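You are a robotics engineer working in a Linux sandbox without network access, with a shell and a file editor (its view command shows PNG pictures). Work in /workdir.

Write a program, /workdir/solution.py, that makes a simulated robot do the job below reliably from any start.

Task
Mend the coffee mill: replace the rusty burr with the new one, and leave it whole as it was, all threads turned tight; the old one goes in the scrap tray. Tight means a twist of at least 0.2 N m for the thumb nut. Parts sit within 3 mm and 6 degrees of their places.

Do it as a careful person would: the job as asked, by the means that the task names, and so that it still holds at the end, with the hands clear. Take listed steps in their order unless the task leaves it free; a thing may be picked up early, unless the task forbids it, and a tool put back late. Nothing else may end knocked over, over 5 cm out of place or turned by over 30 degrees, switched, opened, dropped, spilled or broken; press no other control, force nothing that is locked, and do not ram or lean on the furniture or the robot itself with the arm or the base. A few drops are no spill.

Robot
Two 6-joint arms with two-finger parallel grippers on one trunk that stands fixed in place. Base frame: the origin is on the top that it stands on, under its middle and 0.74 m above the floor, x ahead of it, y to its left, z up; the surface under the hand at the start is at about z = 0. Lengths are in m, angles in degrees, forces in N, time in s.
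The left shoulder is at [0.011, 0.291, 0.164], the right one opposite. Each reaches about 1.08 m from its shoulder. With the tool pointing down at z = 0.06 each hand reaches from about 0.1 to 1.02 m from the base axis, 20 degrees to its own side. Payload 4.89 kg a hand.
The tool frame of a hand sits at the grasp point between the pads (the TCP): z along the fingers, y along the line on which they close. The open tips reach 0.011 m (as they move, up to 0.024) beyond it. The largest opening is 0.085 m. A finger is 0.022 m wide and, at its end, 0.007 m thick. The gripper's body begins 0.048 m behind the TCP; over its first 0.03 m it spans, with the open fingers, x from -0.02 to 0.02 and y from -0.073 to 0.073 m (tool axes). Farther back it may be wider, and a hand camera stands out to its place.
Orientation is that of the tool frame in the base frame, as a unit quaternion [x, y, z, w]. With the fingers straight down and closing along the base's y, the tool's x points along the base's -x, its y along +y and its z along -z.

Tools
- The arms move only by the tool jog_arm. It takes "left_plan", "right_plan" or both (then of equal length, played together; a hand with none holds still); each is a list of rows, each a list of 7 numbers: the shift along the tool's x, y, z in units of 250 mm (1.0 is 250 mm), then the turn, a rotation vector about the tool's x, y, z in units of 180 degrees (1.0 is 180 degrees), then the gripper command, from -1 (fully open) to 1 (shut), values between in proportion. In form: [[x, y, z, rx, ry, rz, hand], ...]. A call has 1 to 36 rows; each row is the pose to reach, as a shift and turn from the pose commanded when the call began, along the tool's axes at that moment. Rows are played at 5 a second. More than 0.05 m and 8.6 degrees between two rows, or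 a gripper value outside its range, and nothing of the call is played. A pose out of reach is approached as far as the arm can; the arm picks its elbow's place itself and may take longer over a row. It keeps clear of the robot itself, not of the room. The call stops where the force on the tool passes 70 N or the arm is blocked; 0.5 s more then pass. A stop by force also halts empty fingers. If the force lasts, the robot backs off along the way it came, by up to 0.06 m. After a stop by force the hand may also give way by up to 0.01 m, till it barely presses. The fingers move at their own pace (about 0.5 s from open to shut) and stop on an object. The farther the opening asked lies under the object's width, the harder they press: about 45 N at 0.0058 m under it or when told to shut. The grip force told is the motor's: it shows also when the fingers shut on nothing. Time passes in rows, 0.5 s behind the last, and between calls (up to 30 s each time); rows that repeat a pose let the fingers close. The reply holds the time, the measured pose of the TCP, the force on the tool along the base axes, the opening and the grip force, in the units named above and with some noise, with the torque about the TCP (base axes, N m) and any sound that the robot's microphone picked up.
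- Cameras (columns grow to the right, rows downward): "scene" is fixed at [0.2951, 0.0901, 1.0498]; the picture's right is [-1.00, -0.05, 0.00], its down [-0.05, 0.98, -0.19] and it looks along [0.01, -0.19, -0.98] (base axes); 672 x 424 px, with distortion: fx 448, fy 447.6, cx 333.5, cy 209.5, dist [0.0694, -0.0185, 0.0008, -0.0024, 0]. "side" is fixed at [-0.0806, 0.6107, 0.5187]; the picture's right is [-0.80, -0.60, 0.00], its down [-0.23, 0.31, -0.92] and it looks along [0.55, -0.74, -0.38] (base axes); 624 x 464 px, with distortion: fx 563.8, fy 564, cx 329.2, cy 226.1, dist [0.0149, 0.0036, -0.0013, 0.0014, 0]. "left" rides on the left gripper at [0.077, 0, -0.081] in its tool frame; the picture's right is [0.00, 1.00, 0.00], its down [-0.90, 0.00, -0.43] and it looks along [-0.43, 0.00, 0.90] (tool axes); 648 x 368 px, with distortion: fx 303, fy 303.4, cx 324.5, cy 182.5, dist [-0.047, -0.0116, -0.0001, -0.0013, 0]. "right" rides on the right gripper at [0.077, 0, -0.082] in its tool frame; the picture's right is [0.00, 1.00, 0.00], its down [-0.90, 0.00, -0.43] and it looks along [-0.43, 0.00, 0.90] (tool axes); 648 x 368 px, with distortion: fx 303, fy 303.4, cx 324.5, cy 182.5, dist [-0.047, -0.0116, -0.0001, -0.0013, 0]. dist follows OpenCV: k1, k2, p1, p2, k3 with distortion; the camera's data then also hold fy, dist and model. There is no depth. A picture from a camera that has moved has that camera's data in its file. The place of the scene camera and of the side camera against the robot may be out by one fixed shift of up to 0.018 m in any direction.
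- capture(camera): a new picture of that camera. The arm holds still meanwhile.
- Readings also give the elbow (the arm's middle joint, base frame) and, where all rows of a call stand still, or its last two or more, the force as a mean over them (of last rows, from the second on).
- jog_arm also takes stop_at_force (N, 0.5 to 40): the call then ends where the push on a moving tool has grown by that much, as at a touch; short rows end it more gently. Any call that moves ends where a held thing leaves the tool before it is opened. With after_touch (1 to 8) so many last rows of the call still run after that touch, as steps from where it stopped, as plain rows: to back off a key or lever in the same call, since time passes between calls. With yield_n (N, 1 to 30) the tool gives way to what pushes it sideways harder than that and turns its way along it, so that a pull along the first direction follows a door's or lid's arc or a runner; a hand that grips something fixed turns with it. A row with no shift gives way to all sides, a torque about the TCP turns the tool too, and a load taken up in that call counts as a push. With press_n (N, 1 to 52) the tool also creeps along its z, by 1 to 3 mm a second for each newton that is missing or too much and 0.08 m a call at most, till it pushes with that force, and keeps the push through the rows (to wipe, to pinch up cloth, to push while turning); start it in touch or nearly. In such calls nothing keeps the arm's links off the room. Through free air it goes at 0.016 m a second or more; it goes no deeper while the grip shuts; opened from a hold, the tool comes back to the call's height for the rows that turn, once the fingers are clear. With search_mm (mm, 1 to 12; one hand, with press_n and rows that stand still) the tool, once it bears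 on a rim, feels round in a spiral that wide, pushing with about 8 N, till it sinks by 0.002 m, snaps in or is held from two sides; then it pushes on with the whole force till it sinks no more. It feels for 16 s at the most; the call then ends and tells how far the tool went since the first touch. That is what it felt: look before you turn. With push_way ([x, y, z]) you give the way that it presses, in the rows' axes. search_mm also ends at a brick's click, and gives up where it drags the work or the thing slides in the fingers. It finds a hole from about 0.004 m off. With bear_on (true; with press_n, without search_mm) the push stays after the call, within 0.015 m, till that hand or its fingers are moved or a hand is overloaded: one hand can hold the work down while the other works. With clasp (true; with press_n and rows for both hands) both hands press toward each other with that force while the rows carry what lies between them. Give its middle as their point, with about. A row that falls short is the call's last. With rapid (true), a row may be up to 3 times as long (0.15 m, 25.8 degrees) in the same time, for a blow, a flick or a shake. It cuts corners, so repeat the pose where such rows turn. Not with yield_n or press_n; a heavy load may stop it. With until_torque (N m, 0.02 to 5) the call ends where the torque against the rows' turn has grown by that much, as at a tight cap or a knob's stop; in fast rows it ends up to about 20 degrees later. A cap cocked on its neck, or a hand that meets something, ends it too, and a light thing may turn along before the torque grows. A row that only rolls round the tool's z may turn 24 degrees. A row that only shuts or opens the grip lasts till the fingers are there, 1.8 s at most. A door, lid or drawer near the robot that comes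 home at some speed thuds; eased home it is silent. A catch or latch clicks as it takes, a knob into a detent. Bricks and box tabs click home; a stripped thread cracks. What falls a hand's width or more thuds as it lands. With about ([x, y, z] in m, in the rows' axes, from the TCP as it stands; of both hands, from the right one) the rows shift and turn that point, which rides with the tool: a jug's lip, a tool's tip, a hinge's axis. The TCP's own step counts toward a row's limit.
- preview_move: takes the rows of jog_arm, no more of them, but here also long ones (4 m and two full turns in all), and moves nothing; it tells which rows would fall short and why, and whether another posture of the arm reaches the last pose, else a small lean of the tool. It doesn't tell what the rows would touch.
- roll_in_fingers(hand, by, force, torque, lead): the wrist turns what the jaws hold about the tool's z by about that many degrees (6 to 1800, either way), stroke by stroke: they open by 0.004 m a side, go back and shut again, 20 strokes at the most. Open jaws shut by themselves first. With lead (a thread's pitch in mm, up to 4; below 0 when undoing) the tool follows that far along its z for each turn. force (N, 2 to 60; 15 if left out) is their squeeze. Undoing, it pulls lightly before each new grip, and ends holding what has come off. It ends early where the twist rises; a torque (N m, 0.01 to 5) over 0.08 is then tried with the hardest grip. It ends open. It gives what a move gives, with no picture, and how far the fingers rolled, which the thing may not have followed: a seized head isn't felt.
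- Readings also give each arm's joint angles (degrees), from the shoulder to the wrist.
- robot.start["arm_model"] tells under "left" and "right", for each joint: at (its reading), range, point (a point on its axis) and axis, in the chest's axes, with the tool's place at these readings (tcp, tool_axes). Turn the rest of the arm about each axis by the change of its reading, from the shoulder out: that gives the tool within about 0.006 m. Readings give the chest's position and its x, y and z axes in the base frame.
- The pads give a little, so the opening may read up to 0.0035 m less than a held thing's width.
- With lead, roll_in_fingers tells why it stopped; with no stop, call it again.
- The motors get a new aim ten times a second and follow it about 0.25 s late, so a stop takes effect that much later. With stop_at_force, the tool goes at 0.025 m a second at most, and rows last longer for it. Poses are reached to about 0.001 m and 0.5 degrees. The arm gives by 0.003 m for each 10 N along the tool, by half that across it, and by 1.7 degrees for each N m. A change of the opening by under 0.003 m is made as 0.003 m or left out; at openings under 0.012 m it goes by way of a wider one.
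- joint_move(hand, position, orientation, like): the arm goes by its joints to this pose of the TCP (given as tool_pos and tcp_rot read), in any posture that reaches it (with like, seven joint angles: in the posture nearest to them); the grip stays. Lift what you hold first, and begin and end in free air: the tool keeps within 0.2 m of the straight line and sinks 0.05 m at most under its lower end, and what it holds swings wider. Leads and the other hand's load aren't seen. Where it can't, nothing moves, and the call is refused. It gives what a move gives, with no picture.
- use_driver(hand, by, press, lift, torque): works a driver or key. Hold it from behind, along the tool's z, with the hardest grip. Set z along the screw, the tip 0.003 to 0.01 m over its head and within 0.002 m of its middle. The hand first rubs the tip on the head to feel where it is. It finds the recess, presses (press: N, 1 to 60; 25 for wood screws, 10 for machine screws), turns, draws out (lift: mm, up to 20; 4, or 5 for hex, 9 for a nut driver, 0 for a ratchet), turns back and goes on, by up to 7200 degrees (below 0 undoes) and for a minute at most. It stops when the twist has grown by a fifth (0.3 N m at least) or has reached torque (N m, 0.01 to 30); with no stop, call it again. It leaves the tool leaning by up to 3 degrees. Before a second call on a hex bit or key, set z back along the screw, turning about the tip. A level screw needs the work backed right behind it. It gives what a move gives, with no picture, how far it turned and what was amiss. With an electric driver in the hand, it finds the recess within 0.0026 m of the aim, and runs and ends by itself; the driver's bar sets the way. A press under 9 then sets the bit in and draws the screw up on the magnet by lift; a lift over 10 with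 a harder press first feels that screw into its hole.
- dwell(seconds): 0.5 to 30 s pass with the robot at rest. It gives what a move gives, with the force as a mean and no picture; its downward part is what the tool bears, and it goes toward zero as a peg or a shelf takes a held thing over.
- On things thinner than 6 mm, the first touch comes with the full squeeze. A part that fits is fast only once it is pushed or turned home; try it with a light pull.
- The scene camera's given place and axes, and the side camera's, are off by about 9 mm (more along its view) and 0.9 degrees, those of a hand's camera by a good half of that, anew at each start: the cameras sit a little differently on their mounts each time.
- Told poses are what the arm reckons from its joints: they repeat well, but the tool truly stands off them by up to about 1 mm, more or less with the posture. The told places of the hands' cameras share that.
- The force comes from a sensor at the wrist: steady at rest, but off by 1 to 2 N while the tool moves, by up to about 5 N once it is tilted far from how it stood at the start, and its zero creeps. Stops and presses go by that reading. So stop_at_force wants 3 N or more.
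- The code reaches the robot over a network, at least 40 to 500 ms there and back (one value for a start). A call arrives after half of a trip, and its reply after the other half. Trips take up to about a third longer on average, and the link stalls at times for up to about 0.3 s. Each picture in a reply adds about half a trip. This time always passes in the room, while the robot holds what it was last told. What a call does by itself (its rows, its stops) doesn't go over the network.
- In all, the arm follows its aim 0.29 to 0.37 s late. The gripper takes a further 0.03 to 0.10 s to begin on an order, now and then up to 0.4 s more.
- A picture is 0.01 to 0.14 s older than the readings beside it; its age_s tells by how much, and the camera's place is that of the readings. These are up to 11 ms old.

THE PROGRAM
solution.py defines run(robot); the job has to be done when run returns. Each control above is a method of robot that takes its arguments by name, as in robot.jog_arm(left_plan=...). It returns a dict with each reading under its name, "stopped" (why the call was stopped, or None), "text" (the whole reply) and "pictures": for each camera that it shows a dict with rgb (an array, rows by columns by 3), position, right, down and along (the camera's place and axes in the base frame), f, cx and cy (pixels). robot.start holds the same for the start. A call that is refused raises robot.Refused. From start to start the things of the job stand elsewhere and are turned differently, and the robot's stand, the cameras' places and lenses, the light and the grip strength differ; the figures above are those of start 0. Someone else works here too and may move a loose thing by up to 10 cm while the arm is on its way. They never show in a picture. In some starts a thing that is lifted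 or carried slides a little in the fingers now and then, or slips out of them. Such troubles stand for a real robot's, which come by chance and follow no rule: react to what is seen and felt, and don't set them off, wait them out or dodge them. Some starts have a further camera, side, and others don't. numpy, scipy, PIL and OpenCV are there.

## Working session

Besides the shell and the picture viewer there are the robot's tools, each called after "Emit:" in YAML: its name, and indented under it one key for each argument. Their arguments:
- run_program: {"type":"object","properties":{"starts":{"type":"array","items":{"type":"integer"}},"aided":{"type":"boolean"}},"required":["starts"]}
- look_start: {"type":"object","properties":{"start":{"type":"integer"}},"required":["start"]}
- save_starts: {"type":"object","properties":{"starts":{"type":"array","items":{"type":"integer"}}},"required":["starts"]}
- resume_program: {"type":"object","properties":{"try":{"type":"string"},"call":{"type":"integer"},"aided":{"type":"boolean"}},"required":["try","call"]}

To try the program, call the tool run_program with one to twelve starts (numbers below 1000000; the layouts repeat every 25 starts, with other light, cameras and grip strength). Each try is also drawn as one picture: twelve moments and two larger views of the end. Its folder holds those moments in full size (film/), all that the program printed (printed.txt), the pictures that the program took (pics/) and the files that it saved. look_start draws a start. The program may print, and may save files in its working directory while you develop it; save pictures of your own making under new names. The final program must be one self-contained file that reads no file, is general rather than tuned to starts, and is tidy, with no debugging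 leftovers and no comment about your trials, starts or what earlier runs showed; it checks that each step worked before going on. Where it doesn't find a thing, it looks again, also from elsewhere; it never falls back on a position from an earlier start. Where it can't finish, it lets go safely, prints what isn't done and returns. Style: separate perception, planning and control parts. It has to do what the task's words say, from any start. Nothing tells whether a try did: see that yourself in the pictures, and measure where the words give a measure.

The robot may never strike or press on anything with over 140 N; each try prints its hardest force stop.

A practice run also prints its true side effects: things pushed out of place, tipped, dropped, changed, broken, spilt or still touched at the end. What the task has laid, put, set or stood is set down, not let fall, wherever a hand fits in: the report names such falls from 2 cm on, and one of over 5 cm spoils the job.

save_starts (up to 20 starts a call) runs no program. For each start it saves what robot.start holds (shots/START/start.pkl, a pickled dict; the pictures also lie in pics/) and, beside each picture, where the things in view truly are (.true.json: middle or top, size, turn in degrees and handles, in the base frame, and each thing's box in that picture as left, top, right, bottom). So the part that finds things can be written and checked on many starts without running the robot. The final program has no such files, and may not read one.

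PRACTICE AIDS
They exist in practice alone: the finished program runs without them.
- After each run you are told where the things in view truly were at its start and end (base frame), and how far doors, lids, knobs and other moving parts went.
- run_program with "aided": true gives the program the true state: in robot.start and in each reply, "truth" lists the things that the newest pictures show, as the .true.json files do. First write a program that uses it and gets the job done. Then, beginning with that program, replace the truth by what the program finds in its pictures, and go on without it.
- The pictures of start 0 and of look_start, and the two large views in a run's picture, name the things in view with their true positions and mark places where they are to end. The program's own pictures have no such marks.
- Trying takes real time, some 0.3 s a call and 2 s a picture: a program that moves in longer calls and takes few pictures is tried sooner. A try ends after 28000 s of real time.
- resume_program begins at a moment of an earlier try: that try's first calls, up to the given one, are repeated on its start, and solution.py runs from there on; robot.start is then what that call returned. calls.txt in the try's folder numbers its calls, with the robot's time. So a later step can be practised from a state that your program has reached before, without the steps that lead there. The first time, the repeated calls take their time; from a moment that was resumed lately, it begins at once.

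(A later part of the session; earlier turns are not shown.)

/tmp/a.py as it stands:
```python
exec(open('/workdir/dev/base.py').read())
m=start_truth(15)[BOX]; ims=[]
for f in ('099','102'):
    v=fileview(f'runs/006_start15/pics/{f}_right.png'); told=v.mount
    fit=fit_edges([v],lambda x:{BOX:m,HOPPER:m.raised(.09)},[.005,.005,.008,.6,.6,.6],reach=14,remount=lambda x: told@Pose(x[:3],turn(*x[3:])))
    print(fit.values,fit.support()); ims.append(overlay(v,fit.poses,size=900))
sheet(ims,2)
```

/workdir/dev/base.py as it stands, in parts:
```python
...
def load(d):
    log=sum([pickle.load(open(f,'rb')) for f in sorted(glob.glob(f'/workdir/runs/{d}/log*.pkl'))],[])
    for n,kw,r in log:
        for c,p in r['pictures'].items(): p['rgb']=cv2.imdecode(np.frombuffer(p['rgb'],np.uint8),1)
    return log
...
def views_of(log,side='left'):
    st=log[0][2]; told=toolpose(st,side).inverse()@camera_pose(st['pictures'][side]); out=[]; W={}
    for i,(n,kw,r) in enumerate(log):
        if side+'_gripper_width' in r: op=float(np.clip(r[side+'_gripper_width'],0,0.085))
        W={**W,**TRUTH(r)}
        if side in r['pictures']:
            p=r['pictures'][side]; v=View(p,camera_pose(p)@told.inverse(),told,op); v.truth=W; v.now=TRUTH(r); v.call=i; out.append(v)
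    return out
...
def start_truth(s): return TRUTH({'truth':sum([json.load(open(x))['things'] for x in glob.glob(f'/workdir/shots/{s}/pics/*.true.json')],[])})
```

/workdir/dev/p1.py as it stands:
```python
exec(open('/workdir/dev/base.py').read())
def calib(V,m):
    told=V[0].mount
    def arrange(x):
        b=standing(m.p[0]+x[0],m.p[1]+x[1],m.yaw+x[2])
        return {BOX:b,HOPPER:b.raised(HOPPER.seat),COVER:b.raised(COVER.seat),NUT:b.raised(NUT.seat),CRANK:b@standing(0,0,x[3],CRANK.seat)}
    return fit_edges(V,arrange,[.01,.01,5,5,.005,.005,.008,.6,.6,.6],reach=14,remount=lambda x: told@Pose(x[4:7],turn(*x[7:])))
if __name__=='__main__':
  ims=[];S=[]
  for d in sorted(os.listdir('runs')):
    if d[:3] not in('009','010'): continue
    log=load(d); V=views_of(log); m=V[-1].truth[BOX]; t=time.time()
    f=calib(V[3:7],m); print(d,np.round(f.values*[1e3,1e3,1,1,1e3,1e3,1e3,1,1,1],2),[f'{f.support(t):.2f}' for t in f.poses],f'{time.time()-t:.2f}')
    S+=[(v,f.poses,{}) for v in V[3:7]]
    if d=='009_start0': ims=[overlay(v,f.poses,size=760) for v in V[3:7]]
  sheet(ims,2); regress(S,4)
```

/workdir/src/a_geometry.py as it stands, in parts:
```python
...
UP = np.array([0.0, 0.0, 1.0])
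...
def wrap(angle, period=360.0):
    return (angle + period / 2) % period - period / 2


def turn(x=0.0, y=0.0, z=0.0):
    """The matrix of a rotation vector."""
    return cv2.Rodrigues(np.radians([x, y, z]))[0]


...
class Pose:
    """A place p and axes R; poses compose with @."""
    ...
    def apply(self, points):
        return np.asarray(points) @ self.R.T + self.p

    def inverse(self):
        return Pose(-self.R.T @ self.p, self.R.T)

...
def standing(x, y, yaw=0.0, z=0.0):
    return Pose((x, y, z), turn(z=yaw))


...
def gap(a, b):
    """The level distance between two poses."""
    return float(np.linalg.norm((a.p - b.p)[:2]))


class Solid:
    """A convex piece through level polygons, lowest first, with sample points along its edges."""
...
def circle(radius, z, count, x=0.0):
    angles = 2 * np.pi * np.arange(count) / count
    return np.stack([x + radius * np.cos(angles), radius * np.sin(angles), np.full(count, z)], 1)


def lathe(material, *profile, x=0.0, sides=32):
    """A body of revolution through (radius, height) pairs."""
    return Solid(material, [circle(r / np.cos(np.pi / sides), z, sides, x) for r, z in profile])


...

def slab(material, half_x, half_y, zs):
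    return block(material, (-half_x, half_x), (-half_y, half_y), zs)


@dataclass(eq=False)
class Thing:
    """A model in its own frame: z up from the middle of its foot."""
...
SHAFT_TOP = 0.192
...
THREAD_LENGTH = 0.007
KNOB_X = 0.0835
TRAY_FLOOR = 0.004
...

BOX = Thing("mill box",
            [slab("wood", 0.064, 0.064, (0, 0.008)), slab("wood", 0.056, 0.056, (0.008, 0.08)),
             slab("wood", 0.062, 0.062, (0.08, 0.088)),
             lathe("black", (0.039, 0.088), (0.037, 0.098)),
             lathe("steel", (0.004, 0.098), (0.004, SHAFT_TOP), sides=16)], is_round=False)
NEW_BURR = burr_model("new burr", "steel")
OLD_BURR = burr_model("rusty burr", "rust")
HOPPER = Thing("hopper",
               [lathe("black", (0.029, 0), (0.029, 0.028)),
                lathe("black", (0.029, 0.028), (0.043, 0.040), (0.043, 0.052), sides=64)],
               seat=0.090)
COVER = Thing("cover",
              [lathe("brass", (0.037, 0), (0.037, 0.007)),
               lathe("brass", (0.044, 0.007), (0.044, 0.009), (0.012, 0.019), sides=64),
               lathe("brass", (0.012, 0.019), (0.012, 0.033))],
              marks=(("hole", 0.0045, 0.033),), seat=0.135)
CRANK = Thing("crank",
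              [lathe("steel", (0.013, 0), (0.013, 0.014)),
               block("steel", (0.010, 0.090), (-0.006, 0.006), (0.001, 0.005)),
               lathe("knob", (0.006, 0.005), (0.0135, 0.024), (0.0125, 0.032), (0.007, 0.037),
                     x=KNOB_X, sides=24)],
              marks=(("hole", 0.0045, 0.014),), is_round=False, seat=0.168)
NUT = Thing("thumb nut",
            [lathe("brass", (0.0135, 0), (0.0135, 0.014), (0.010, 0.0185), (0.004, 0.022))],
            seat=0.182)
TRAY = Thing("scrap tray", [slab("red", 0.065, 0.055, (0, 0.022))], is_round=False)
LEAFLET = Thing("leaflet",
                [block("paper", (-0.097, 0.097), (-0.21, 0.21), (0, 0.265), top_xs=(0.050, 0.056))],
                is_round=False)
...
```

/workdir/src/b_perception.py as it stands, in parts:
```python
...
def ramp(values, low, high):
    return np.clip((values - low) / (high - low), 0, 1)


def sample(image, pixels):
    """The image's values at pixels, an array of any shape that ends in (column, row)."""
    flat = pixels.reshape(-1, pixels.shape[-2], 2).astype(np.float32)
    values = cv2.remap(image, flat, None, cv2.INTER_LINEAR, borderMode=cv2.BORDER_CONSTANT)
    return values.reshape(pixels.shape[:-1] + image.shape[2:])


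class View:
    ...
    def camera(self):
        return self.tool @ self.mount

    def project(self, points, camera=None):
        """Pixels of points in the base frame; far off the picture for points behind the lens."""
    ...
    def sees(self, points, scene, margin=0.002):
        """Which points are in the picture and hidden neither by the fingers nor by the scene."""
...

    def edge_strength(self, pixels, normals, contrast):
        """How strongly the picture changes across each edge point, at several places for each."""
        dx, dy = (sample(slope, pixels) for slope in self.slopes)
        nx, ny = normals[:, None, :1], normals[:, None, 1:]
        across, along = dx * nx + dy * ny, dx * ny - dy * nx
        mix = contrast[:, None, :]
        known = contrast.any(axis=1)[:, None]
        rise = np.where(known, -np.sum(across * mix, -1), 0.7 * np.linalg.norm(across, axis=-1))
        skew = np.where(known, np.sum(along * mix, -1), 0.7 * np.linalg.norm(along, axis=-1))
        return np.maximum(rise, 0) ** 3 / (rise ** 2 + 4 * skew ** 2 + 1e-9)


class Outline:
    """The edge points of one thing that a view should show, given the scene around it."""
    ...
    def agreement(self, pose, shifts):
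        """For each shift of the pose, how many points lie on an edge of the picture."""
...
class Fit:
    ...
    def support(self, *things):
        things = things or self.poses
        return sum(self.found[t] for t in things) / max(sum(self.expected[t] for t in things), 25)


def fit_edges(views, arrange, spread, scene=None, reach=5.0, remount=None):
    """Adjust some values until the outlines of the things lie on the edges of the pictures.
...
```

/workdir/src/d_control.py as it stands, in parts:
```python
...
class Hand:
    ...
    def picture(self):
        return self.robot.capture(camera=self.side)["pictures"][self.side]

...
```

View /tmp/m.png

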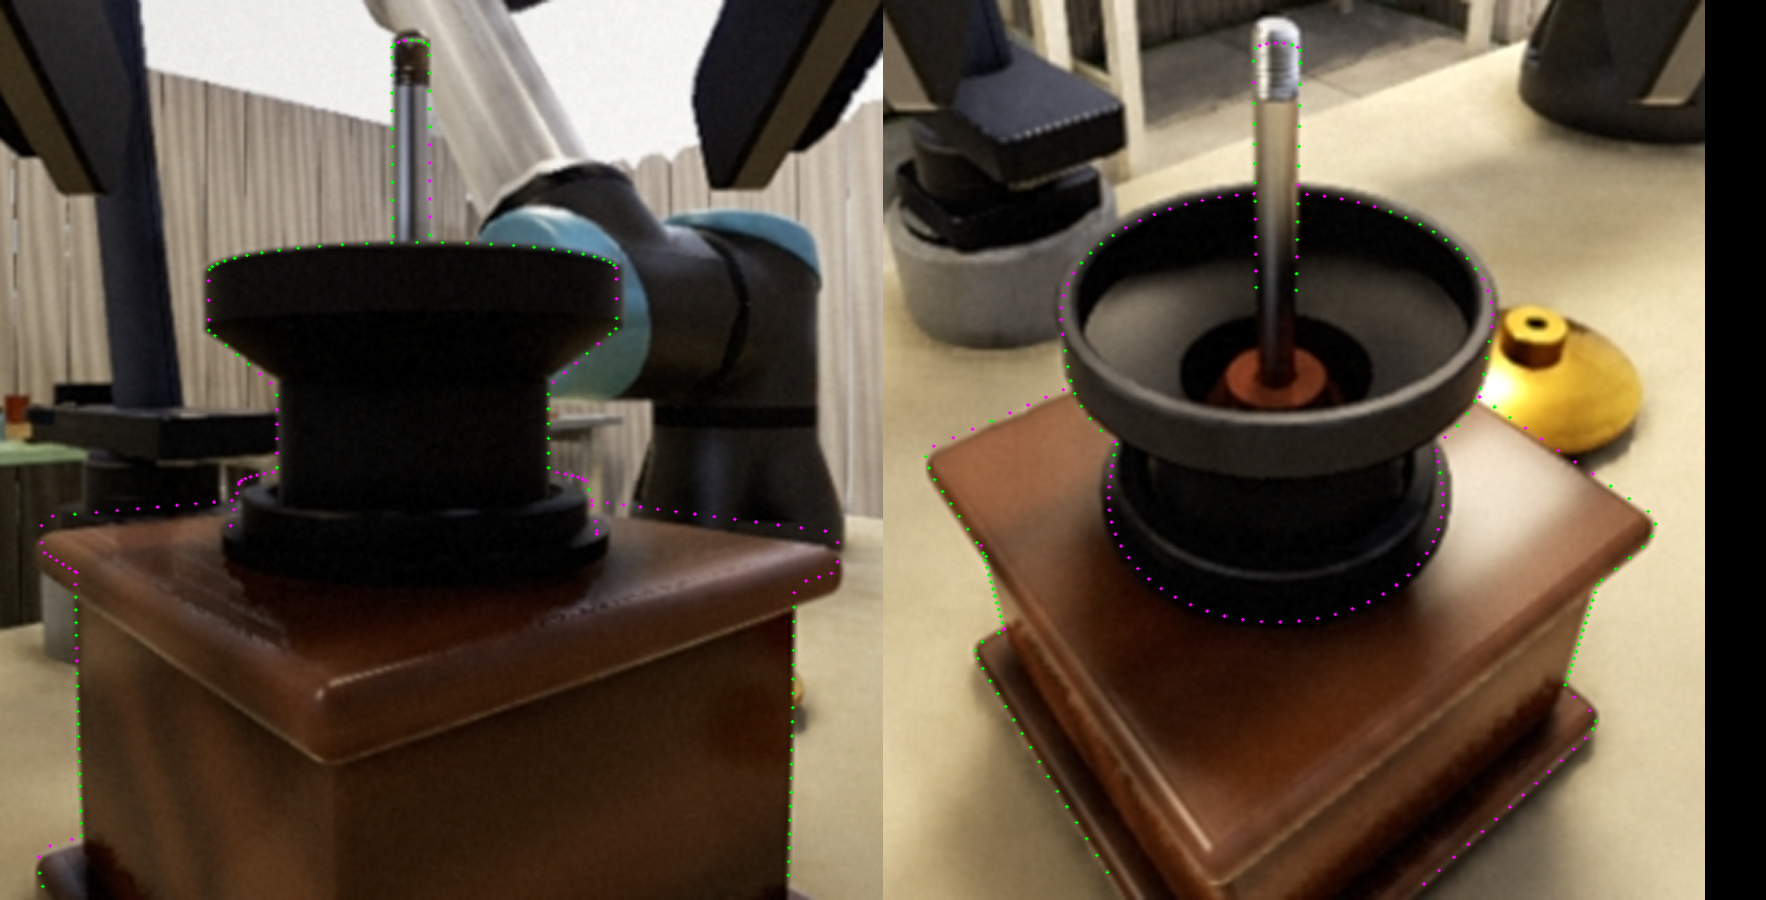

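```bash
cd /workdir; python3 - <<'E'
p='/workdir/src/a_geometry.py'; s=open(p).read()
a=s.index('def slab('); b=s.index('@dataclass(eq=False)')
s=s[:a]+'''def plate(material, *profile, longer=0.0, corner=0.002):
    """A body through (half width, height) pairs of squares or oblongs with cut corners."""
    rings = []
    for y, z in profile:
        x = y + longer
        half = np.array([[x, corner - y, z], [x, y - corner, z], [x - corner, y, z], [corner - x, y, z]])
        rings.append(np.vstack([half, half * [-1, -1, 1]]))
    return Solid(material, rings)


'''+s[b:]
a=s.index('BOX = Thing('); b=s.index('NEW_BURR = ')
s=s[:a]+'''BOX = Thing("mill box",
            [plate("wood", (0.064, 0.001), (0.064, 0.0065)),
             plate("wood", (0.055, 0.006), (0.055, 0.078)),
             plate("wood", (0.062, 0.0775), (0.062, 0.0828)),
             lathe("black", (0.040, 0.084), (0.040, 0.090), (0.036, 0.096)),
             lathe("steel", (0.004, 0.090), (0.004, SHAFT_TOP), sides=16)], is_round=False)
'''+s[b:]
s=s.replace('[slab("red", 0.065, 0.055, (0, 0.022))]','[plate("red", (0.055, 0), (0.055, 0.022), longer=0.01, corner=0.007)]')
s=s.replace('(0.044, 0.007), (0.044, 0.009), (0.012, 0.019)','(0.0441, 0.0078), (0.0441, 0.009), (0.012, 0.019)')
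s=s.replace('(0.006, 0.005), (0.0135, 0.024), (0.0125, 0.032), (0.007, 0.037)','(0.006, 0.006), (0.0132, 0.0215), (0.0128, 0.0315), (0.0075, 0.036)')
s=s.replace('(-0.006, 0.006), (0.001, 0.005)','(-0.006, 0.006), (0, 0.004)').replace('KNOB_X = 0.0835','KNOB_X = 0.0837')
s=s.replace('(0.0135, 0), (0.0135, 0.014), (0.010, 0.0185)','(0.0138, 0), (0.0138, 0.013), (0.010, 0.0185)')
open(p,'w').write(s)
E
python3 dev/p1.py | grep -v "'side'"; python3 /tmp/a.py
```

```text
009_start0 [-1.2  -0.34 -0.15  0.02  3.99 -1.62  3.73  0.37  0.04 -0.36] ['0.90', '0.00', '0.97', '0.56', '0.72'] 0.13
009_start1 [ 0.4   0.02  0.35  0.11 -2.27 -3.36  1.18 -0.5  -0.01  0.04] ['0.84', '0.00', '0.94', '0.53', '0.72'] 0.13
009_start2 [-0.25 -0.75  0.11  0.32 -3.07 -1.52  1.48 -0.21 -0.3   0.55] ['0.87', '0.00', '0.93', '0.64', '0.72'] 0.13
009_start3 [ 0.85 -0.6  -0.15  0.01  0.2  -0.44  3.03  0.15  0.06 -0.38] ['0.89', '0.00', '0.93', '0.51', '0.67'] 0.14
010_start10 [ 0.27 -0.77 -0.51  0.06 -1.23  1.37 -5.52  0.19  0.09 -0.35] ['0.88', '0.00', '0.93', '0.59', '0.72'] 0.14
010_start11 [ 0.97 -0.56 -0.04  0.16 -1.25  1.7   6.09 -0.02  0.39  0.04] ['0.94', '0.00', '0.91', '0.53', '0.63'] 0.13
010_start12 [-0.51 -0.19 -0.38  0.04 -2.85 -4.98 -5.82  0.   -0.52  0.28] ['0.88', '0.00', '0.92', '0.68', '0.73'] 0.13
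010_start13 [-0.9   0.35 -0.51  0.03 -2.3  -1.6  -9.71 -0.35  0.34 -0.08] ['0.87', '0.00', '0.90', '0.56', '0.74'] 0.12
010_start14 [-1.59  0.29  0.06  0.21  5.92 -0.19 -4.9   0.17  0.43  0.14] ['0.90', '0.00', '0.89', '0.56', '0.69'] 0.13
010_start16 [-1.49  0.7  -0.27  0.27  4.84  0.53 15.41 -0.26  0.21 -0.3 ] ['0.93', '0.00', '0.94', '0.60', '0.65'] 0.13
010_start4 [-1.11  0.39  0.18  0.02 -1.61  5.12  3.83 -0.36  0.44 -0.08] ['0.91', '0.00', '0.91', '0.48', '0.64'] 0.12
010_start5 [-0.94 -0.41 -0.05  0.12  3.67 -2.5  -2.93 -0.08 -0.01  0.25] ['0.88', '0.00', '0.97', '0.48', '0.68'] 0.13
010_start6 [ 0.64 -1.52 -0.16  0.2   1.18 -1.81  6.93  0.22  0.26  0.31] ['0.90', '0.00', '0.92', '0.44', '0.69'] 0.13
010_start7 [-1.21 -0.19 -0.52  0.3  -4.16  4.71 -4.55 -0.09 -0.06  0.07] ['0.92', '0.00', '0.92', '0.32', '0.69'] 0.13
010_start8 [ 1.27  0.14 -0.38  0.1  -1.82  2.17 -1.14 -0.13 -0.49  0.32] ['0.92', '0.00', '0.88', '0.58', '0.67'] 0.13
010_start9 [-0.89 -0.45  0.4   0.37 -9.17  1.36  2.29 -0.1   0.39 -0.04] ['0.91', '0.00', '0.97', '0.60', '0.67'] 0.12
('cover', 'ring', 0.0078, 0.0441, False) 946 dr,dz,dx mm [0.15 0.65 0.  ] mad px 0.30
('cover', 'ring', 0.009, 0.0441, False) 2679 dr,dz,dx mm [ 0.22 -0.1   0.  ] mad px 0.19
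('crank', 'ring', 0.0, 0.006, False) 1309 dr,dz,dx mm [-0.22 -1.78 -0.  ] mad px 0.72
('crank', 'ring', 0.0, 0.013, False) 481 dr,dz,dx mm [0.27 0.62 0.  ] mad px 0.71
('crank', 'ring', 0.004, 0.006, False) 1107 dr,dz,dx mm [ 0.51 -0.4   0.  ] mad px 0.46
('crank', 'ring', 0.006, 0.006, True) 69 dr,dz,dx mm [ 1.76 -1.84  0.51] mad px 0.39
('crank', 'ring', 0.0215, 0.0132, True) 297 dr,dz,dx mm [-0.08 -1.79 -0.12] mad px 0.26
('crank', 'ring', 0.0315, 0.0128, True) 436 dr,dz,dx mm [ 0.17 -0.12 -0.1 ] mad px 0.26
('crank', 'ring', 0.036, 0.0075, True) 79 dr,dz,dx mm [ 0.54 -0.88  0.35] mad px 0.37
('mill box', 'ring', 0.001, 0.064, False) 672 dr,dz,dx mm [ 0.04  1.85 -0.  ] mad px 0.17
('mill box', 'ring', 0.0065, 0.064, False) 265 dr,dz,dx mm [-0.06 -0.47  0.  ] mad px 0.28
('mill box', 'ring', 0.0065, 0.0891, False) 68 dr,dz,dx mm [-0.24  0.05  0.  ] mad px 0.15
('mill box', 'ring', 0.0775, 0.062, False) 104 dr,dz,dx mm [-0.06  0.45 -0.  ] mad px 0.14
('mill box', 'ring', 0.0828, 0.062, False) 3742 dr,dz,dx mm [-0.05 -0.22  0.  ] mad px 0.16
('mill box', 'ring', 0.0828, 0.0863, False) 228 dr,dz,dx mm [-0.4  -0.17  0.  ] mad px 0.14
('mill box', 'ring', 0.084, 0.04, False) 131 dr,dz,dx mm [0.02 0.68 0.  ] mad px 0.20
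('thumb nut', 'ring', 0.013, 0.0138, False) 123 dr,dz,dx mm [ 0.28 -0.48 -0.  ] mad px 0.23
('thumb nut', 'ring', 0.0185, 0.01, False) 60 dr,dz,dx mm [-0.16 -0.55  0.  ] mad px 0.46
[ 0.002  -0.006  -0.0091  0.0523  0.1618  0.2952] 0.5104957705221119
[ 0.0025 -0.0054 -0.0096  0.7477  0.0149  0.4629] 0.6939824601654528
```

```bash
cd /workdir; python3 - <<'E'
p='/workdir/src/a_geometry.py'; s=open(p).read()
s=s.replace('(0.064, 0.001), (0.064, 0.0065)','(0.064, 0.002), (0.064, 0.006)').replace('(0.062, 0.0775), (0.062, 0.0828)','(0.062, 0.078), (0.062, 0.0825)')
s=s.replace('(0.0441, 0.0078), (0.0441, 0.009)','(0.0442, 0.008), (0.0442, 0.0088)').replace('(0.006, 0.006), (0.0132, 0.0215)','(0.007, 0.006), (0.0131, 0.020)')
open(p,'w').write(s)
E
cat > /tmp/a.py <<'E'
exec(open('/workdir/dev/p1.py').read().split("if __name__")[0])
from collections import defaultdict
D=defaultdict(list)
for d in sorted(os.listdir('runs')):
    if d[:3] not in('009','010'): continue
    log=load(d); V=views_of(log); W=V[-1].truth; f=calib(V[3:7],W[BOX])
    for v in V: v.mount=V[3].mount
    W={**W,**f.poses}; W.pop(OLD_BURR,None)
    for name,t,pts in (('brass',COVER,circle(.033,.014,40)),('wood',BOX,circle(.055,.085,40)),('red',TRAY,circle(.03,.023,40)),('knob',CRANK,circle(.004,.037,10,KNOB_X)),('steel',NEW_BURR,circle(.0075,.0283,20)),('bore',NEW_BURR,circle(.001,.0283,20)),('flute',NEW_BURR,circle(.016,.016,20)),('halo',NEW_BURR,circle(.03,.0,20)),('paper',LEAFLET,np.linspace((-.094,-.2,.012),(-.094,.2,.012),40))):
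        if t not in W: continue
        for v in V[1:3]:
            P=W[t].apply(pts); ok=v.sees(P,W,0)&v.sees(P,{},.003)
            if ok.sum()>4:
                r,g,b=sample(v.colour,v.project(P[ok])).T; D[name].append(np.median([g,r/g,b/g,b/r],axis=1))
for k,a in D.items(): print(k,len(a),'g, r/g, b/g, b/r  min',np.round(np.min(a,0),2),'med',np.round(np.median(a,0),2),'max',np.round(np.max(a,0),2))
E
python3 /tmp/a.py
```

```text
brass 30 g, r/g, b/g, b/r  min [0.49 1.18 0.2  0.15] med [0.63 1.3  0.29 0.23] max [0.89 1.43 0.36 0.29]
wood 32 g, r/g, b/g, b/r  min [0.18 1.53 0.5  0.26] med [0.22 1.67 0.69 0.41] max [0.29 1.94 0.79 0.51]
red 31 g, r/g, b/g, b/r  min [0.21 2.75 1.01 0.28] med [0.27 3.31 1.07 0.32] max [0.36 3.86 1.12 0.4 ]
knob 20 g, r/g, b/g, b/r  min [0.23 1.27 0.8  0.5 ] med [0.29 1.47 0.93 0.64] max [0.45 1.63 1.07 0.85]
steel 29 g, r/g, b/g, b/r  min [0.34 0.91 1.05 1.04] med [0.79 0.96 1.18 1.23] max [1.1  1.09 1.3  1.42]
bore 28 g, r/g, b/g, b/r  min [0.06 0.88 0.94 0.88] med [0.19 0.99 1.17 1.17] max [0.74 1.15 1.43 1.62]
flute 30 g, r/g, b/g, b/r  min [0.5  1.   0.93 0.81] med [0.63 1.03 0.97 0.94] max [0.79 1.17 1.01 1.  ]
halo 30 g, r/g, b/g, b/r  min [0.64 0.99 0.92 0.83] med [0.86 1.03 0.97 0.94] max [1.05 1.14 0.99 1.  ]
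paper 32 g, r/g, b/g, b/r  min [0.87 0.93 1.06 1.08] med [1.05 0.97 1.13 1.17] max [1.26 1.   1.19 1.23]
```

```bash
cd /workdir; python3 - <<'E'
p='/workdir/src/b_perception.py'; s=open(p).read()
s=s.replace('''    def edge_strength(self''','''    def shades(self):
        """For each kind of colour, how well each pixel matches it, from 0 to 1."""
        r, g, b = np.moveaxis(self.colour, -1, 0)
        red, blue = r / g, b / g
        return {"brass": ramp(blue, 0.68, 0.48) * ramp(red, 2.0, 1.7) * ramp(g, 0.12, 0.25),
                "wood": (ramp(red, 1.15, 1.35) * ramp(red, 2.7, 2.2) * ramp(g, 0.75, 0.55)
                         * ramp(blue, 0.3, 0.45) * ramp(r, 0.08, 0.16)),
                "red": ramp(red, 2.0, 2.6) * ramp(r, 0.2, 0.35) * ramp(blue, 0.7, 0.9),
                "rust": ramp(red, 1.4, 1.8) * ramp(blue, 0.95, 0.8) * ramp(r, 0.1, 0.2),
                "black": ramp(r, 0.45, 0.3) * ramp(r - g, 0.1, 0.05),
                "dark": ramp(g, 0.8, 0.3),
                "grey": ramp(b / r, 0.98, 1.12) * ramp(g, 0.2, 0.35),
                "table": (ramp(np.abs(red - 1.02), 0.25, 0.12) * ramp(b / r, 0.68, 0.8)
                          * ramp(b / r, 1.13, 1.03) * ramp(g, 0.3, 0.5))}

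    def clear_pixels(self, scene):
        """A mask of the pixels that show neither the fingers nor a thing of the scene."""
        mask = np.ones(self.colour.shape[:2], np.float32)
        for thing, pose in [(self.fingers, self.tool), *scene.items()]:
            for solid in thing.solids:
                points = pose.apply(np.vstack([solid.corners, solid.points]))
                points = points[self.camera.inverse().apply(points)[:, 2] > 0.02]
                if len(points) > 2:
                    hull = cv2.convexHull(self.project(points).astype(np.int32))
                    cv2.fillConvexPoly(mask, hull, 0)
        return mask

    def edge_strength(self''')
s+='''

def moved(poses, x, y, yaw=0.0):
    """The poses after one level shift and one turn about the first of them."""
    first = next(iter(poses.values())).p
    move = standing(first[0] + x, first[1] + y, yaw) @ standing(-first[0], -first[1])
    return {thing: move @ pose for thing, pose in poses.items()}


def settle(views, poses, scene, reach=0.008, yaws=(0.0,)):
    """Fit things that stand together, from a guess that is good to within reach and one of yaws."""
    first = next(iter(poses.values()))
    step = min(np.linalg.norm(v.camera.p - first.p) / v.picture["f"] for v in views) * 1.6
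    steps = np.arange(-np.ceil(reach / step), np.ceil(reach / step) + 1) * step
    shifts = np.array([(x, y, 0) for x in steps for y in steps])
    options = []
    for yaw in yaws:
        turned = moved(poses, 0, 0, yaw)
        outlines = [Outline(v, thing, {**scene, **turned}) for v in views for thing in turned]
        scores = sum(o.agreement(turned[o.thing], shifts) for o in outlines)
        count = sum(len(o.points) for o in outlines)
        options.append((scores.max() / (count + 20), *shifts[scores.argmax(), :2], yaw))
    guess = moved(poses, *max(options)[1:])
    swing = 1e-3 if next(iter(poses)).is_round else 5.0
    return fit_edges(views, lambda values: moved(guess, *values), (0.005, 0.005, swing), scene)


def band(inner, outer, z):
    return np.vstack([circle(radius, z, 48) for radius in np.linspace(inner, outer, 5)])


def strip(x, ys, z):
    return np.vstack([np.linspace((x, s * ys[0], z), (x, s * ys[1], z), 40) for s in (-1, 1)])


# What each thing looks like from above: (shade, whether it is wanted there, level points).
PATTERNS = {
    BOX: [("wood", True, band(0.047, 0.058, 0.084)), ("table", False, band(0.0, 0.058, 0.084)),
          ("grey", False, band(0.02, 0.058, 0.084)), ("wood", False, band(0.10, 0.11, 0.05))],
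    COVER: [("brass", True, band(0.02, 0.04, 0.011)), ("brass", False, band(0.052, 0.06, 0.009))],
    HOPPER: [("black", True, band(0.024, 0.04, 0.05)), ("black", False, band(0.055, 0.065, 0.04))],
    CRANK: [("wood", True, band(0.0, 0.009, 0.028) + (KNOB_X, 0, 0)),
            ("wood", False, band(0.022, 0.028, 0.025) + (KNOB_X, 0, 0)),
            ("grey", True, np.linspace((-0.01, 0, 0.006), (0.06, 0, 0.006), 30)),
            ("dark", True, band(0.0, 0.002, 0.014))],
    NUT: [("brass", True, band(0.0, 0.011, 0.012)), ("brass", False, band(0.022, 0.028, 0.012))],
    NEW_BURR: [("dark", True, band(0.0, 0.002, 0.028)), ("grey", True, band(0.006, 0.009, 0.028)),
               ("grey", False, band(0.018, 0.03, 0.015)), ("table", True, band(0.028, 0.04, 0.01))],
    OLD_BURR: [("rust", True, band(0.007, 0.014, 0.02)), ("rust", False, band(0.027, 0.033, 0.012))],
    TRAY: [("red", True, band(0.0, 0.05, 0.02)), ("red", False, band(0.09, 0.1, 0.02))],
    LEAFLET: [("grey", True, strip(-0.092, (0, 0.205), 0.008)),
              ("table", False, strip(-0.063, (0, 0.205), 0.06)),
              ("table", True, strip(-0.112, (0, 0.205), 0.0)),
              ("grey", False, strip(-0.092, (0.22, 0.25), 0.008))],
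}


class TableMap:
    """Views laid over a grid on the table, to look for a thing by its pattern of colours."""

    def __init__(self, views, scene, cell):
        self.cell = cell
        self.grid = np.stack(np.meshgrid(np.arange(-0.1, 0.9, cell), np.arange(-0.7, 0.7, cell),
                                         [0.0]), axis=-1)[:, :, 0]
        self.views = [(view, view.shades(), view.clear_pixels(scene)) for view in views]

    def layer(self, shade, z):
        """At height z over each cell: the sum of a shade over the views, and their number."""
        return sum(sample(np.dstack([shades[shade] * clear, clear]), view.project(self.grid + z * UP))
                   for view, shades, clear in self.views)

    def mean_over(self, layer, points):
        cells = np.round(points[:, :2] / self.cell).astype(int)
        half = np.abs(cells).max(axis=0)
        kernel = np.zeros(2 * half[::-1] + 1, np.float32)
        np.add.at(kernel, tuple((cells + half).T[::-1]), 1 / len(cells))
        return np.moveaxis(cv2.filter2D(layer, -1, kernel, borderType=cv2.BORDER_CONSTANT), -1, 0)

    def candidates(self, pattern, yaws, count=4):
        """The best places for a pattern, each as its score and a pose."""
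        layers = [self.layer(shade, points[0, 2]) for shade, _, points in pattern]
        best, best_yaw = np.zeros((2, *self.grid.shape[:2]))
        for yaw in yaws:
            score = 1.0
            for layer, (_, wanted, points) in zip(layers, pattern):
                total, seen = self.mean_over(layer, points @ turn(z=yaw).T)
                share = (total + (0.0 if wanted else 0.05)) / (seen + 0.1)
                score = score * np.clip(share if wanted else 1 - share, 0, 1)
            best_yaw[score > best] = yaw
            best = np.maximum(best, score)
        peaks = np.argwhere((best > 0.06) & (best == ndimage.maximum_filter(best, 15)))
        peaks = sorted(map(tuple, peaks), key=lambda cell: -best[cell])[:count]
        return [(best[cell], standing(*self.grid[cell][:2], best_yaw[cell])) for cell in peaks]


def search(views, group, scene):
    """Look anywhere on the table for things that stand together; give their fit, or None.

    group holds their poses relative to the first one, and scene what else is known.
    """
    first = next(iter(group))
    pattern = list(PATTERNS[first])
    if first is BOX and COVER in group:
        pattern += [(shade, wanted, points + COVER.seat * UP)
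                    for shade, wanted, points in PATTERNS[COVER]]
    coarse = {CRANK: range(0, 360, 6), LEAFLET: range(-60, 61, 3)}.get(first, (0,))
    fine = {BOX: range(-45, 45, 9), TRAY: range(-90, 90, 10)}.get(first, (0,))
    cell = 0.002 if first in (NEW_BURR, OLD_BURR, NUT, CRANK) else 0.005
    masks = {thing: pose for thing, pose in scene.items() if thing is not TRAY}
    best, best_merit = None, 0.0
    for score, pose in TableMap(views, masks, cell).candidates(pattern, coarse):
        if score > best_merit:
            poses = {thing: pose @ place for thing, place in group.items()}
            fit = settle(views, poses, scene, 3 * cell, fine)
            fit.score = score
            if fit.support() > 0.3 and score * fit.support() > best_merit:
                best, best_merit = fit, score * fit.support()
    return best
'''
open(p,'w').write(s)
E
cat > dev/p2.py <<'E'
exec(open('/workdir/dev/p1.py').read().split("if __name__")[0])
def rep(name,f,T,t,period=360):
    if f is None: return f'| {name} NONE'
    p=next(iter(f.poses.values()))
    return f'| {name} {gap(p,T)*1000:.0f}mm {wrap(p.yaw-T.yaw,period):.0f}d s{f.score:.2f} u{f.support():.2f} {time.time()-t:.1f}s'
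for d in sorted(os.listdir('runs')):
    if d[:3] not in('009','010'): continue
    log=load(d); V=views_of(log); W=start_truth(int(d[9:])); out=[d[4:]]
    G={t:Pose(UP*t.seat) for t in (BOX,HOPPER,COVER,NUT)}
    for k in (1,2):
        t=time.time(); out.append(rep('M',search([V[k]],G,{}),W[BOX],t,90))
    f=calib(V[3:7],W[BOX]); S=dict(f.poses)
    for v in V: v.mount=V[3].mount
    for name,th,per in (('L',LEAFLET,360),('T',TRAY,180),('B',NEW_BURR,1)):
        t=time.time(); f=search(V[1:3],{th:Pose()},S); out.append(rep(name,f,W[th],t,per))
        if f: S.update(f.poses)
    print(*out)
E
python3 dev/p2.py
```

```text
start0 | M 7mm -1d s0.39 u0.87 0.2s | M 6mm -1d s0.32 u0.81 0.1s | L 4mm -0d s0.68 u0.77 0.6s | T 1mm -0d s0.91 u0.86 0.2s | B 1mm 0d s0.81 u0.63 0.3s
start1 | M 1mm 1d s0.37 u0.78 0.1s | M 2mm 0d s0.38 u0.90 0.1s | L 113mm -0d s0.58 u0.97 0.6s | T 0mm -0d s0.92 u0.82 0.2s | B 0mm -0d s0.69 u0.77 0.2s
start2 | M 3mm 1d s0.32 u0.86 0.2s | M 6mm 1d s0.27 u0.81 0.1s | L 4mm 0d s0.55 u0.81 0.6s | T 2mm 0d s0.89 u0.85 0.2s | B 1mm 0d s0.77 u0.74 0.2s
start3 | M 2mm -1d s0.30 u0.86 0.1s | M 1mm -0d s0.25 u0.83 0.1s | L 2mm 1d s0.60 u0.74 0.7s | T 1mm 0d s0.90 u0.83 0.1s | B 8mm 0d s0.23 u0.33 0.2s
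start10 | M 5mm -2d s0.34 u0.59 0.1s | M 2mm -1d s0.20 u0.72 0.1s | L 3mm -0d s0.61 u0.76 0.6s | T 2mm 0d s0.90 u0.66 0.1s | B 1mm -0d s0.55 u0.53 0.2s
start11 | M 9mm -1d s0.27 u0.74 0.1s | M 4mm -0d s0.20 u0.91 0.1s | L 111mm 0d s0.54 u0.69 0.6s | T 0mm -0d s0.92 u0.86 0.2s | B 1mm 0d s0.63 u0.79 0.2s
start12 | M 11mm -0d s0.32 u0.76 0.1s | M 8mm -0d s0.37 u0.83 0.1s | L 5mm -0d s0.63 u0.79 0.6s | T 1mm -0d s0.92 u0.84 0.2s | B 0mm 0d s0.74 u0.78 0.2s
start13 | M 4mm -1d s0.17 u0.63 0.1s | M 2mm 1d s0.27 u0.51 0.1s | L 2mm -0d s0.55 u0.89 0.6s | T 2mm -0d s0.91 u0.84 0.2s | B 2mm -0d s0.71 u0.83 0.2s
start14 | M 9mm -0d s0.37 u0.84 0.1s | M 9mm 0d s0.20 u0.79 0.1s | L 1mm 0d s0.59 u0.73 0.6s | T 3mm 0d s0.92 u0.84 0.2s | B 2mm -0d s0.43 u0.64 0.2s
start16 | M 19mm -2d s0.33 u0.48 0.1s | M 5mm -1d s0.23 u0.42 0.1s | L 109mm 0d s0.69 u0.81 0.6s | T 1mm 0d s0.91 u0.85 0.2s | B 1mm 0d s0.70 u0.75 0.2s
start4 | M 14mm -0d s0.35 u0.84 0.1s | M 10mm 0d s0.22 u0.64 0.1s | L 0mm -1d s0.63 u0.76 0.6s | T 1mm -0d s0.92 u0.80 0.2s | B 2mm 0d s0.65 u0.68 0.2s
start5 | M 4mm 0d s0.36 u0.88 0.1s | M 4mm 0d s0.38 u0.84 0.1s | L 4mm 1d s0.67 u0.77 0.6s | T 1mm -0d s0.92 u0.87 0.2s | B 2mm 0d s0.72 u0.78 0.2s
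start6 | M 12mm -0d s0.34 u0.72 0.1s | M 5mm 0d s0.24 u0.71 0.1s | L 4mm 0d s0.53 u0.58 0.6s | T 2mm -0d s0.92 u0.85 0.2s | B 1mm 0d s0.61 u0.51 0.2s
start7 | M 9mm -0d s0.42 u0.70 0.1s | M 8mm -1d s0.23 u0.69 0.1s | L 1mm 0d s0.69 u0.93 0.6s | T 2mm -0d s0.92 u0.85 0.2s | B 3mm 0d s0.67 u0.74 0.2s
start8 | M 9mm 0d s0.33 u0.77 0.1s | M 5mm -0d s0.24 u0.91 0.1s | L 3mm 0d s0.61 u0.73 0.6s | T 1mm 0d s0.92 u0.83 0.2s | B 1mm 0d s0.61 u0.93 0.2s
start9 | M 5mm 0d s0.36 u0.90 0.1s | M 7mm 1d s0.24 u0.87 0.1s | L 3mm -1d s0.70 u0.91 0.6s | T 2mm -0d s0.91 u0.86 0.2s | B 3mm 0d s0.80 u0.68 0.2s
```

```bash
cd /workdir; cat dev/lib1.py | head -42; cat dev/e6.py; cut -c1-230 runs/008_start15/printed.txt | tail -60
```

```text
import numpy as np, cv2, pickle
from scipy.spatial.transform import Rotation as Rot
UP = np.array([0, 0, 1.])
def tilted(yaw, tilt=0):
    return Rot.from_euler('z', yaw, degrees=True).as_matrix() @ np.diag([-1., 1, -1]) @ Rot.from_euler('y', tilt, degrees=True).as_matrix()
def G(w): return float(np.clip(1 - 2*w/0.085, -1, 1))
def extra(r):
    return [l[:150] for l in r['text'].split('\n') if not l.startswith(('left_', 'right_', 'chest', 'time', 'left joints', 'right joints'))]
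class Hand:
    def __init__(s, robot, name, w=None):
        s.robot, s.name, s.r = robot, name, robot.start
        s.p, s.R = s.meas(); s.g = G(s.r[name+'_gripper_width'] if w is None else w)
    def meas(s):
        return np.array(s.r[s.name+'_tool_pos'], float), Rot.from_quat(s.r[s.name+'_tcp_rot']).as_matrix()
    def show(s, tag):
        r, h = s.r, s.name
        print(tag, 't', r['time'], 'p', r[h+'_tool_pos'], 'e', np.round((s.meas()[0]-s.p)*1000, 1), 'F', r[h+'_wrist_force'], 'T', r[h+'_ft_torque'], 'w', r[h+'_gripper_width'], 'g', r[h+'_grasp_force'], *extra(r))
    def jog(s, rows, **kw):
        s.r = s.robot.jog_arm(**{s.name+'_plan': [[float(v) for v in r] for r in rows]}, **kw)
        s.g = rows[-1][6]
        if s.r['stopped'] or 'press_n' in kw or 'yield_n' in kw: s.p, s.R = s.meas()
        else:
            s.p = s.p + s.R @ np.array(rows[-1][:3])*0.25; s.R = s.R @ Rot.from_rotvec(np.array(rows[-1][3:6])*np.pi).as_matrix()
    def sync(s):
        s.r = s.robot.dwell(seconds=0.5); s.p, s.R = s.meas()
    def move(s, p=None, R=None, step=0.04, turn=8.4, **kw):
        p = s.p if p is None else np.array(p); R = s.R if R is None else R
        for _ in range(4):
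            d = s.R.T @ (p - s.p); w = Rot.from_matrix(s.R.T @ R).as_rotvec(degrees=True)
            n = max(1, int(np.ceil(max(np.linalg.norm(d)/step, np.linalg.norm(w)/turn))))
            s.jog([[*(d*k/n/0.25), *(w*k/n/180), s.g] for k in range(1, n+1)][:36], **kw)
            if n <= 36 or s.r['stopped']: break
    def width(s, w, n=1): s.jog([[0]*6+[G(w)]]*n)
    def snap(s): return s.robot.capture(camera=s.name)
    def roll(s, deg, dz=0, g=None, step=23.6, pre=(), **kw):
        n = int(np.ceil(abs(deg)/step)); g = s.g if g is None else g
        s.jog([[0]*6+[x] for x in pre] + [[0, 0, dz*k/n/0.25, 0, 0, deg*k/n/180, g] for k in range(1, n+1)], **kw)
    def tr(s, *names):
        T = {t['name']: t for t in s.snap()['truth'] if 'centre' in t}
        for n, t in T.items():
            if any(k in n for k in names): print('     ', n, t['centre'], t['yaw'], t['tilt'], t['foot_top_z'])
        return T
def run(robot):
    h = Hand(robot, 'left'); o = Hand(robot, 'right')
    m = np.array([0.2408, -0.047, 0])
    o.move([0.45, -0.5, 0.45], tilted(60))
    h.sync()
    R = tilted(0, 42); corner = R @ [-0.011, 0, 0.024]
    hx = R[:, 0]*[1, 1, 0]; hx /= np.linalg.norm(hx)
    h.g = G(0.014)
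    for k, depth in enumerate([0.039, 0.037]):
        offh = -R[:, 1]*0.0405 + UP*depth - corner - hx*0.001
        if k == 0: h.move(m + offh + UP*0.2, R); h.move(m + offh + UP*0.11)
        h.move(m + offh + UP*0.09, step=0.004, stop_at_force=3); h.show('rim')
        h.width(0); h.show('shut'); h.tr('mill hopper', 'box')
        h.move(h.p + UP*0.02, step=0.005, stop_at_force=10); h.show('up'); h.tr('mill hopper')
        robot.dwell(seconds=5); h.tr('mill hopper')
        h.move(h.p + UP*0.08); h.move(h.p - UP*0.08); h.show('shaken'); h.tr('mill hopper')
        h.move(m + offh + UP*0.087, step=0.003, stop_at_force=8); h.show('seat'); h.tr('mill hopper')
        h.width(0.014); h.move(h.p + UP*0.015); h.tr('mill hopper', 'box')
    h.move(m + offh + UP*0.08, step=0.002, stop_at_force=3); h.show('touch flare')
    h.move(h.p + UP*0.12, step=0.03); T = h.tr('mill hopper', 'box')
    m = np.array(T['coffee mill box']['centre'])*[1, 1, 0]
    for name, at, z, seat, yaw, err in [('cover', [0.2005, 0.1185, 0], 0.0439, 0.135, -60, 0.002), ('crank', [0.4395, 0.0495, 0], 0.026, 0.168, -93, 0.003), ('nut', [0.36, 0.0898, 0], 0.026, 0.182, -53, 0)]:
        at = np.array(at); h.g = G(0.045)
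        h.move(at + UP*0.26, tilted(yaw)); h.move(at + UP*(z+0.05)); h.sync(); h.snap()
        h.move(at + UP*z, step=0.01); h.width(0); h.show('shut'); h.snap()
        h.move(at + UP*(z+0.205)); h.move(m + UP*(z+0.205)); h.sync()
        if name == 'nut': h.roll(-165)
        e = np.array([err, 0, 0])
        h.move(m + e + UP*(z+0.197)); h.show('over'); h.tr(name, 'box')
        h.move(m + e + UP*(z+seat-0.004), step=0.003, stop_at_force=4); h.show('seat'); h.tr(name, 'box')
        if name == 'nut': break
        if h.p[2] - z > 0.185:
            h.jog([[0]*6+[h.g]]*5, press_n=4, search_mm=4); h.show('search'); h.tr(name, 'box')
            h.move([*h.p[:2], z+seat-0.004], step=0.003, stop_at_force=4); h.show('seat'); h.tr(name, 'box')
        h.width(0.045); h.move(m + UP*0.26); T = h.tr(name, 'box')
        m = np.array(T['coffee mill box']['centre'])*[1, 1, 0]
    h.roll(330, 0.0011, press_n=4, until_torque=0.15); h.show('screw'); h.tr('nut', 'box', 'crank')
    p = h.p.copy()
    h.move(h.p + UP*0.003, step=0.001, stop_at_force=6); h.show('pull'); h.tr('nut', 'box', 'crank')
    h.move(p + UP*0.001)
    for k in range(10):
        h.roll(-330, g=G(0.038), pre=[G(0.038)])
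        h.roll(330, 0.00115, g=G(0.024), pre=[G(0.024)], until_torque=0.12); h.show('screw'); h.tr('nut', 'box', 'crank')
        if h.r['stopped']: break
    h.roll(-90, g=G(0.038), pre=[G(0.038)]); h.width(0); h.show('grip')
    for k in range(12):
        h.roll(6); h.show('tighten')
        if k % 3 == 2: h.tr('nut', 'box', 'crank')
        if abs(h.r['left_ft_torque'][2]) > 0.45: break
    h.tr('nut', 'box', 'crank')
      coffee mill box [0.241, -0.047, 0.096] -92.0 0 [0.0, 0.192]
      mill crank [0.24, -0.089, 0.186] -92.0 0 [0.167, 0.205]
      coffee mill box [0.241, -0.047, 0.096] -92.0 0 [0.0, 0.192]
      mill crank [0.239, -0.09, 0.183] -92.0 7 [0.158, 0.208]
shut t 282.7 p [0.3603, 0.09, 0.0262] e [0.3 0.2 0.2] F [0.5, 0.4, 0.4] T [-0.04, 0.13, 0.01] w 0.028 g 35.5
over t 290.4 p [0.2409, -0.0465, 0.2237] e [-0.1  0.5  0.7] F [0.5, 0.1, -0.8] T [-0.02, 0.08, 0.01] w 0.028 g 36.0
      coffee mill box [0.241, -0.047, 0.096] -92.0 0 [0.0, 0.192]
      thumb nut [0.241, -0.047, 0.209] -24.0 0 [0.197, 0.22]
seat t 292.1 p [0.241, -0.0468, 0.2158] e [0. 0. 0.] F [-0.1, -0.3, 0.4] T [0.03, 0.0, 0.01] w 0.028 g 35.2 stopped in row 5 (left hand): the force on the tool changed by as much as was asked; the commanded pose now lies on the ro
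      coffee mill box [0.241, -0.047, 0.096] -93.0 0 [0.0, 0.192]
      thumb nut [0.241, -0.047, 0.2] -24.0 0 [0.189, 0.211]
screw t 296.2 p [0.2408, -0.0469, 0.2145] e [0. 0. 0.] F [-0.3, 0.5, 2.8] T [-0.01, -0.02, 0.05] w 0.028 g 35.7
      coffee mill box [0.241, -0.047, 0.096] -93.0 0 [0.0, 0.192]
      mill crank [0.239, -0.09, 0.183] -92.0 7 [0.158, 0.208]
      thumb nut [0.241, -0.047, 0.199] 6.0 0 [0.188, 0.21]
pull t 297.8 p [0.2408, -0.0469, 0.2145] e [ 0.  0. -3.] F [0.7, -0.6, -6.1] T [-0.03, 0.02, -0.01] w 0.028 g 35.7
      coffee mill box [0.241, -0.047, 0.096] -93.0 0 [0.0, 0.192]
      mill crank [0.239, -0.09, 0.183] -92.0 7 [0.158, 0.208]
      thumb nut [0.241, -0.047, 0.199] 6.0 0 [0.188, 0.21]
screw t 306.6 p [0.2413, -0.0475, 0.2126] e [ 0.5 -0.6 -1.7] F [-0.6, 0.1, -0.4] T [0.03, -0.01, 0.04] w 0.026 g 11.7
      coffee mill box [0.241, -0.047, 0.096] -93.0 0 [0.0, 0.192]
      mill crank [0.239, -0.09, 0.183] -92.0 7 [0.158, 0.208]
      thumb nut [0.241, -0.047, 0.198] 31.0 0 [0.187, 0.209]
screw t 314.6 p [0.2412, -0.0471, 0.212] e [ 0.4 -0.2 -1.2] F [0.8, -0.1, -0.2] T [-0.06, 0.09, 0.03] w 0.0277 g 17.0
      coffee mill box [0.241, -0.047, 0.096] -93.0 0 [0.0, 0.192]
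      mill crank [0.239, -0.09, 0.183] -92.0 7 [0.158, 0.208]
      thumb nut [0.241, -0.047, 0.197] 62.0 0 [0.186, 0.208]
screw t 322.4 p [0.241, -0.047, 0.2103] e [ 0.2 -0.1 -1.7] F [0.8, -0.1, -0.5] T [-0.01, 0.12, 0.03] w 0.028 g 17.1
      coffee mill box [0.241, -0.047, 0.096] -93.0 0 [0.0, 0.192]
      mill crank [0.239, -0.09, 0.183] -93.0 7 [0.158, 0.208]
      thumb nut [0.241, -0.047, 0.196] 92.0 0 [0.185, 0.207]
screw t 330.5 p [0.2407, -0.0471, 0.2097] e [-0.1 -0.2 -1.2] F [0.6, 0.6, -0.5] T [-0.06, 0.1, 0.04] w 0.026 g 9.6
      coffee mill box [0.241, -0.047, 0.096] -93.0 0 [0.0, 0.192]
      mill crank [0.238, -0.089, 0.185] -95.0 4 [0.162, 0.207]
      thumb nut [0.241, -0.047, 0.195] 121.0 0 [0.184, 0.206]
screw t 338.4 p [0.2409, -0.0468, 0.2081] e [ 0.1  0.1 -1.6] F [0.5, 0.4, -0.4] T [-0.05, 0.08, 0.04] w 0.0277 g 17.3
      coffee mill box [0.241, -0.047, 0.096] -93.0 0 [0.0, 0.192]
      mill crank [0.238, -0.089, 0.186] -95.0 1 [0.166, 0.206]
      thumb nut [0.241, -0.047, 0.194] 151.0 0 [0.183, 0.205]
screw t 345.3 p [0.2409, -0.0469, 0.2078] e [0. 0. 0.] F [0.6, -0.1, -0.5] T [-0.05, 0.1, -0.1] w 0.0272 g 15.3 stopped in row 11 (left hand): the torque grew by the amount asked; the commanded pose is now the measured one
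      coffee mill box [0.241, -0.047, 0.096] -93.0 0 [0.0, 0.192]
      mill crank [0.237, -0.088, 0.187] -95.0 0 [0.168, 0.205]
      thumb nut [0.241, -0.047, 0.193] -21.0 0 [0.182, 0.204]
grip t 348.4 p [0.241, -0.0469, 0.2078] e [0.1 0.  0. ] F [0.9, 0.6, 0.4] T [-0.02, 0.12, -0.01] w 0.0272 g 35.9
tighten t 349.3 p [0.241, -0.0469, 0.2078] e [0.1 0.  0. ] F [0.5, -0.3, -0.3] T [0.05, 0.08, -0.07] w 0.0263 g 36.0
tighten t 350.2 p [0.241, -0.0469, 0.2078] e [0.1 0.  0. ] F [0.4, -0.1, -0.1] T [0.0, 0.06, 0.14] w 0.026 g 35.6
tighten t 351.1 p [0.241, -0.0469, 0.2078] e [0.1 0.  0. ] F [0.5, -0.1, 0.1] T [-0.02, 0.08, 0.19] w 0.026 g 35.5
      coffee mill box [0.241, -0.047, 0.096] -93.0 0 [0.0, 0.192]
      mill crank [0.238, -0.088, 0.186] -95.0 0 [0.168, 0.205]
      thumb nut [0.241, -0.047, 0.193] -29.0 0 [0.182, 0.204]
tighten t 352.1 p [0.2411, -0.0469, 0.2078] e [0.2 0.  0. ] F [0.2, -0.1, -0.8] T [-0.02, 0.03, 0.25] w 0.026 g 35.7
tighten t 353.0 p [0.2411, -0.047, 0.2078] e [ 0.2 -0.1  0. ] F [0.2, -0.4, -0.4] T [0.01, 0.02, 0.32] w 0.026 g 35.8
tighten t 353.9 p [0.2412, -0.047, 0.2077] e [ 0.3 -0.1 -0.1] F [0.4, -0.1, -0.5] T [-0.06, 0.09, 0.4] w 0.026 g 36.1
      coffee mill box [0.241, -0.047, 0.096] -93.0 0 [0.0, 0.192]
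      mill crank [0.237, -0.088, 0.186] -95.0 0 [0.168, 0.205]
      thumb nut [0.241, -0.047, 0.193] -45.0 0 [0.182, 0.204]
tighten t 354.9 p [0.2413, -0.0471, 0.2077] e [ 0.4 -0.2 -0.1] F [0.5, -0.8, -0.5] T [0.06, 0.05, 0.54] w 0.026 g 35.7
      coffee mill box [0.241, -0.047, 0.096] -93.0 0 [0.0, 0.192]
      mill crank [0.237, -0.088, 0.186] -95.0 0 [0.168, 0.205]
      thumb nut [0.241, -0.047, 0.193] -50.0 0 [0.182, 0.204]
```

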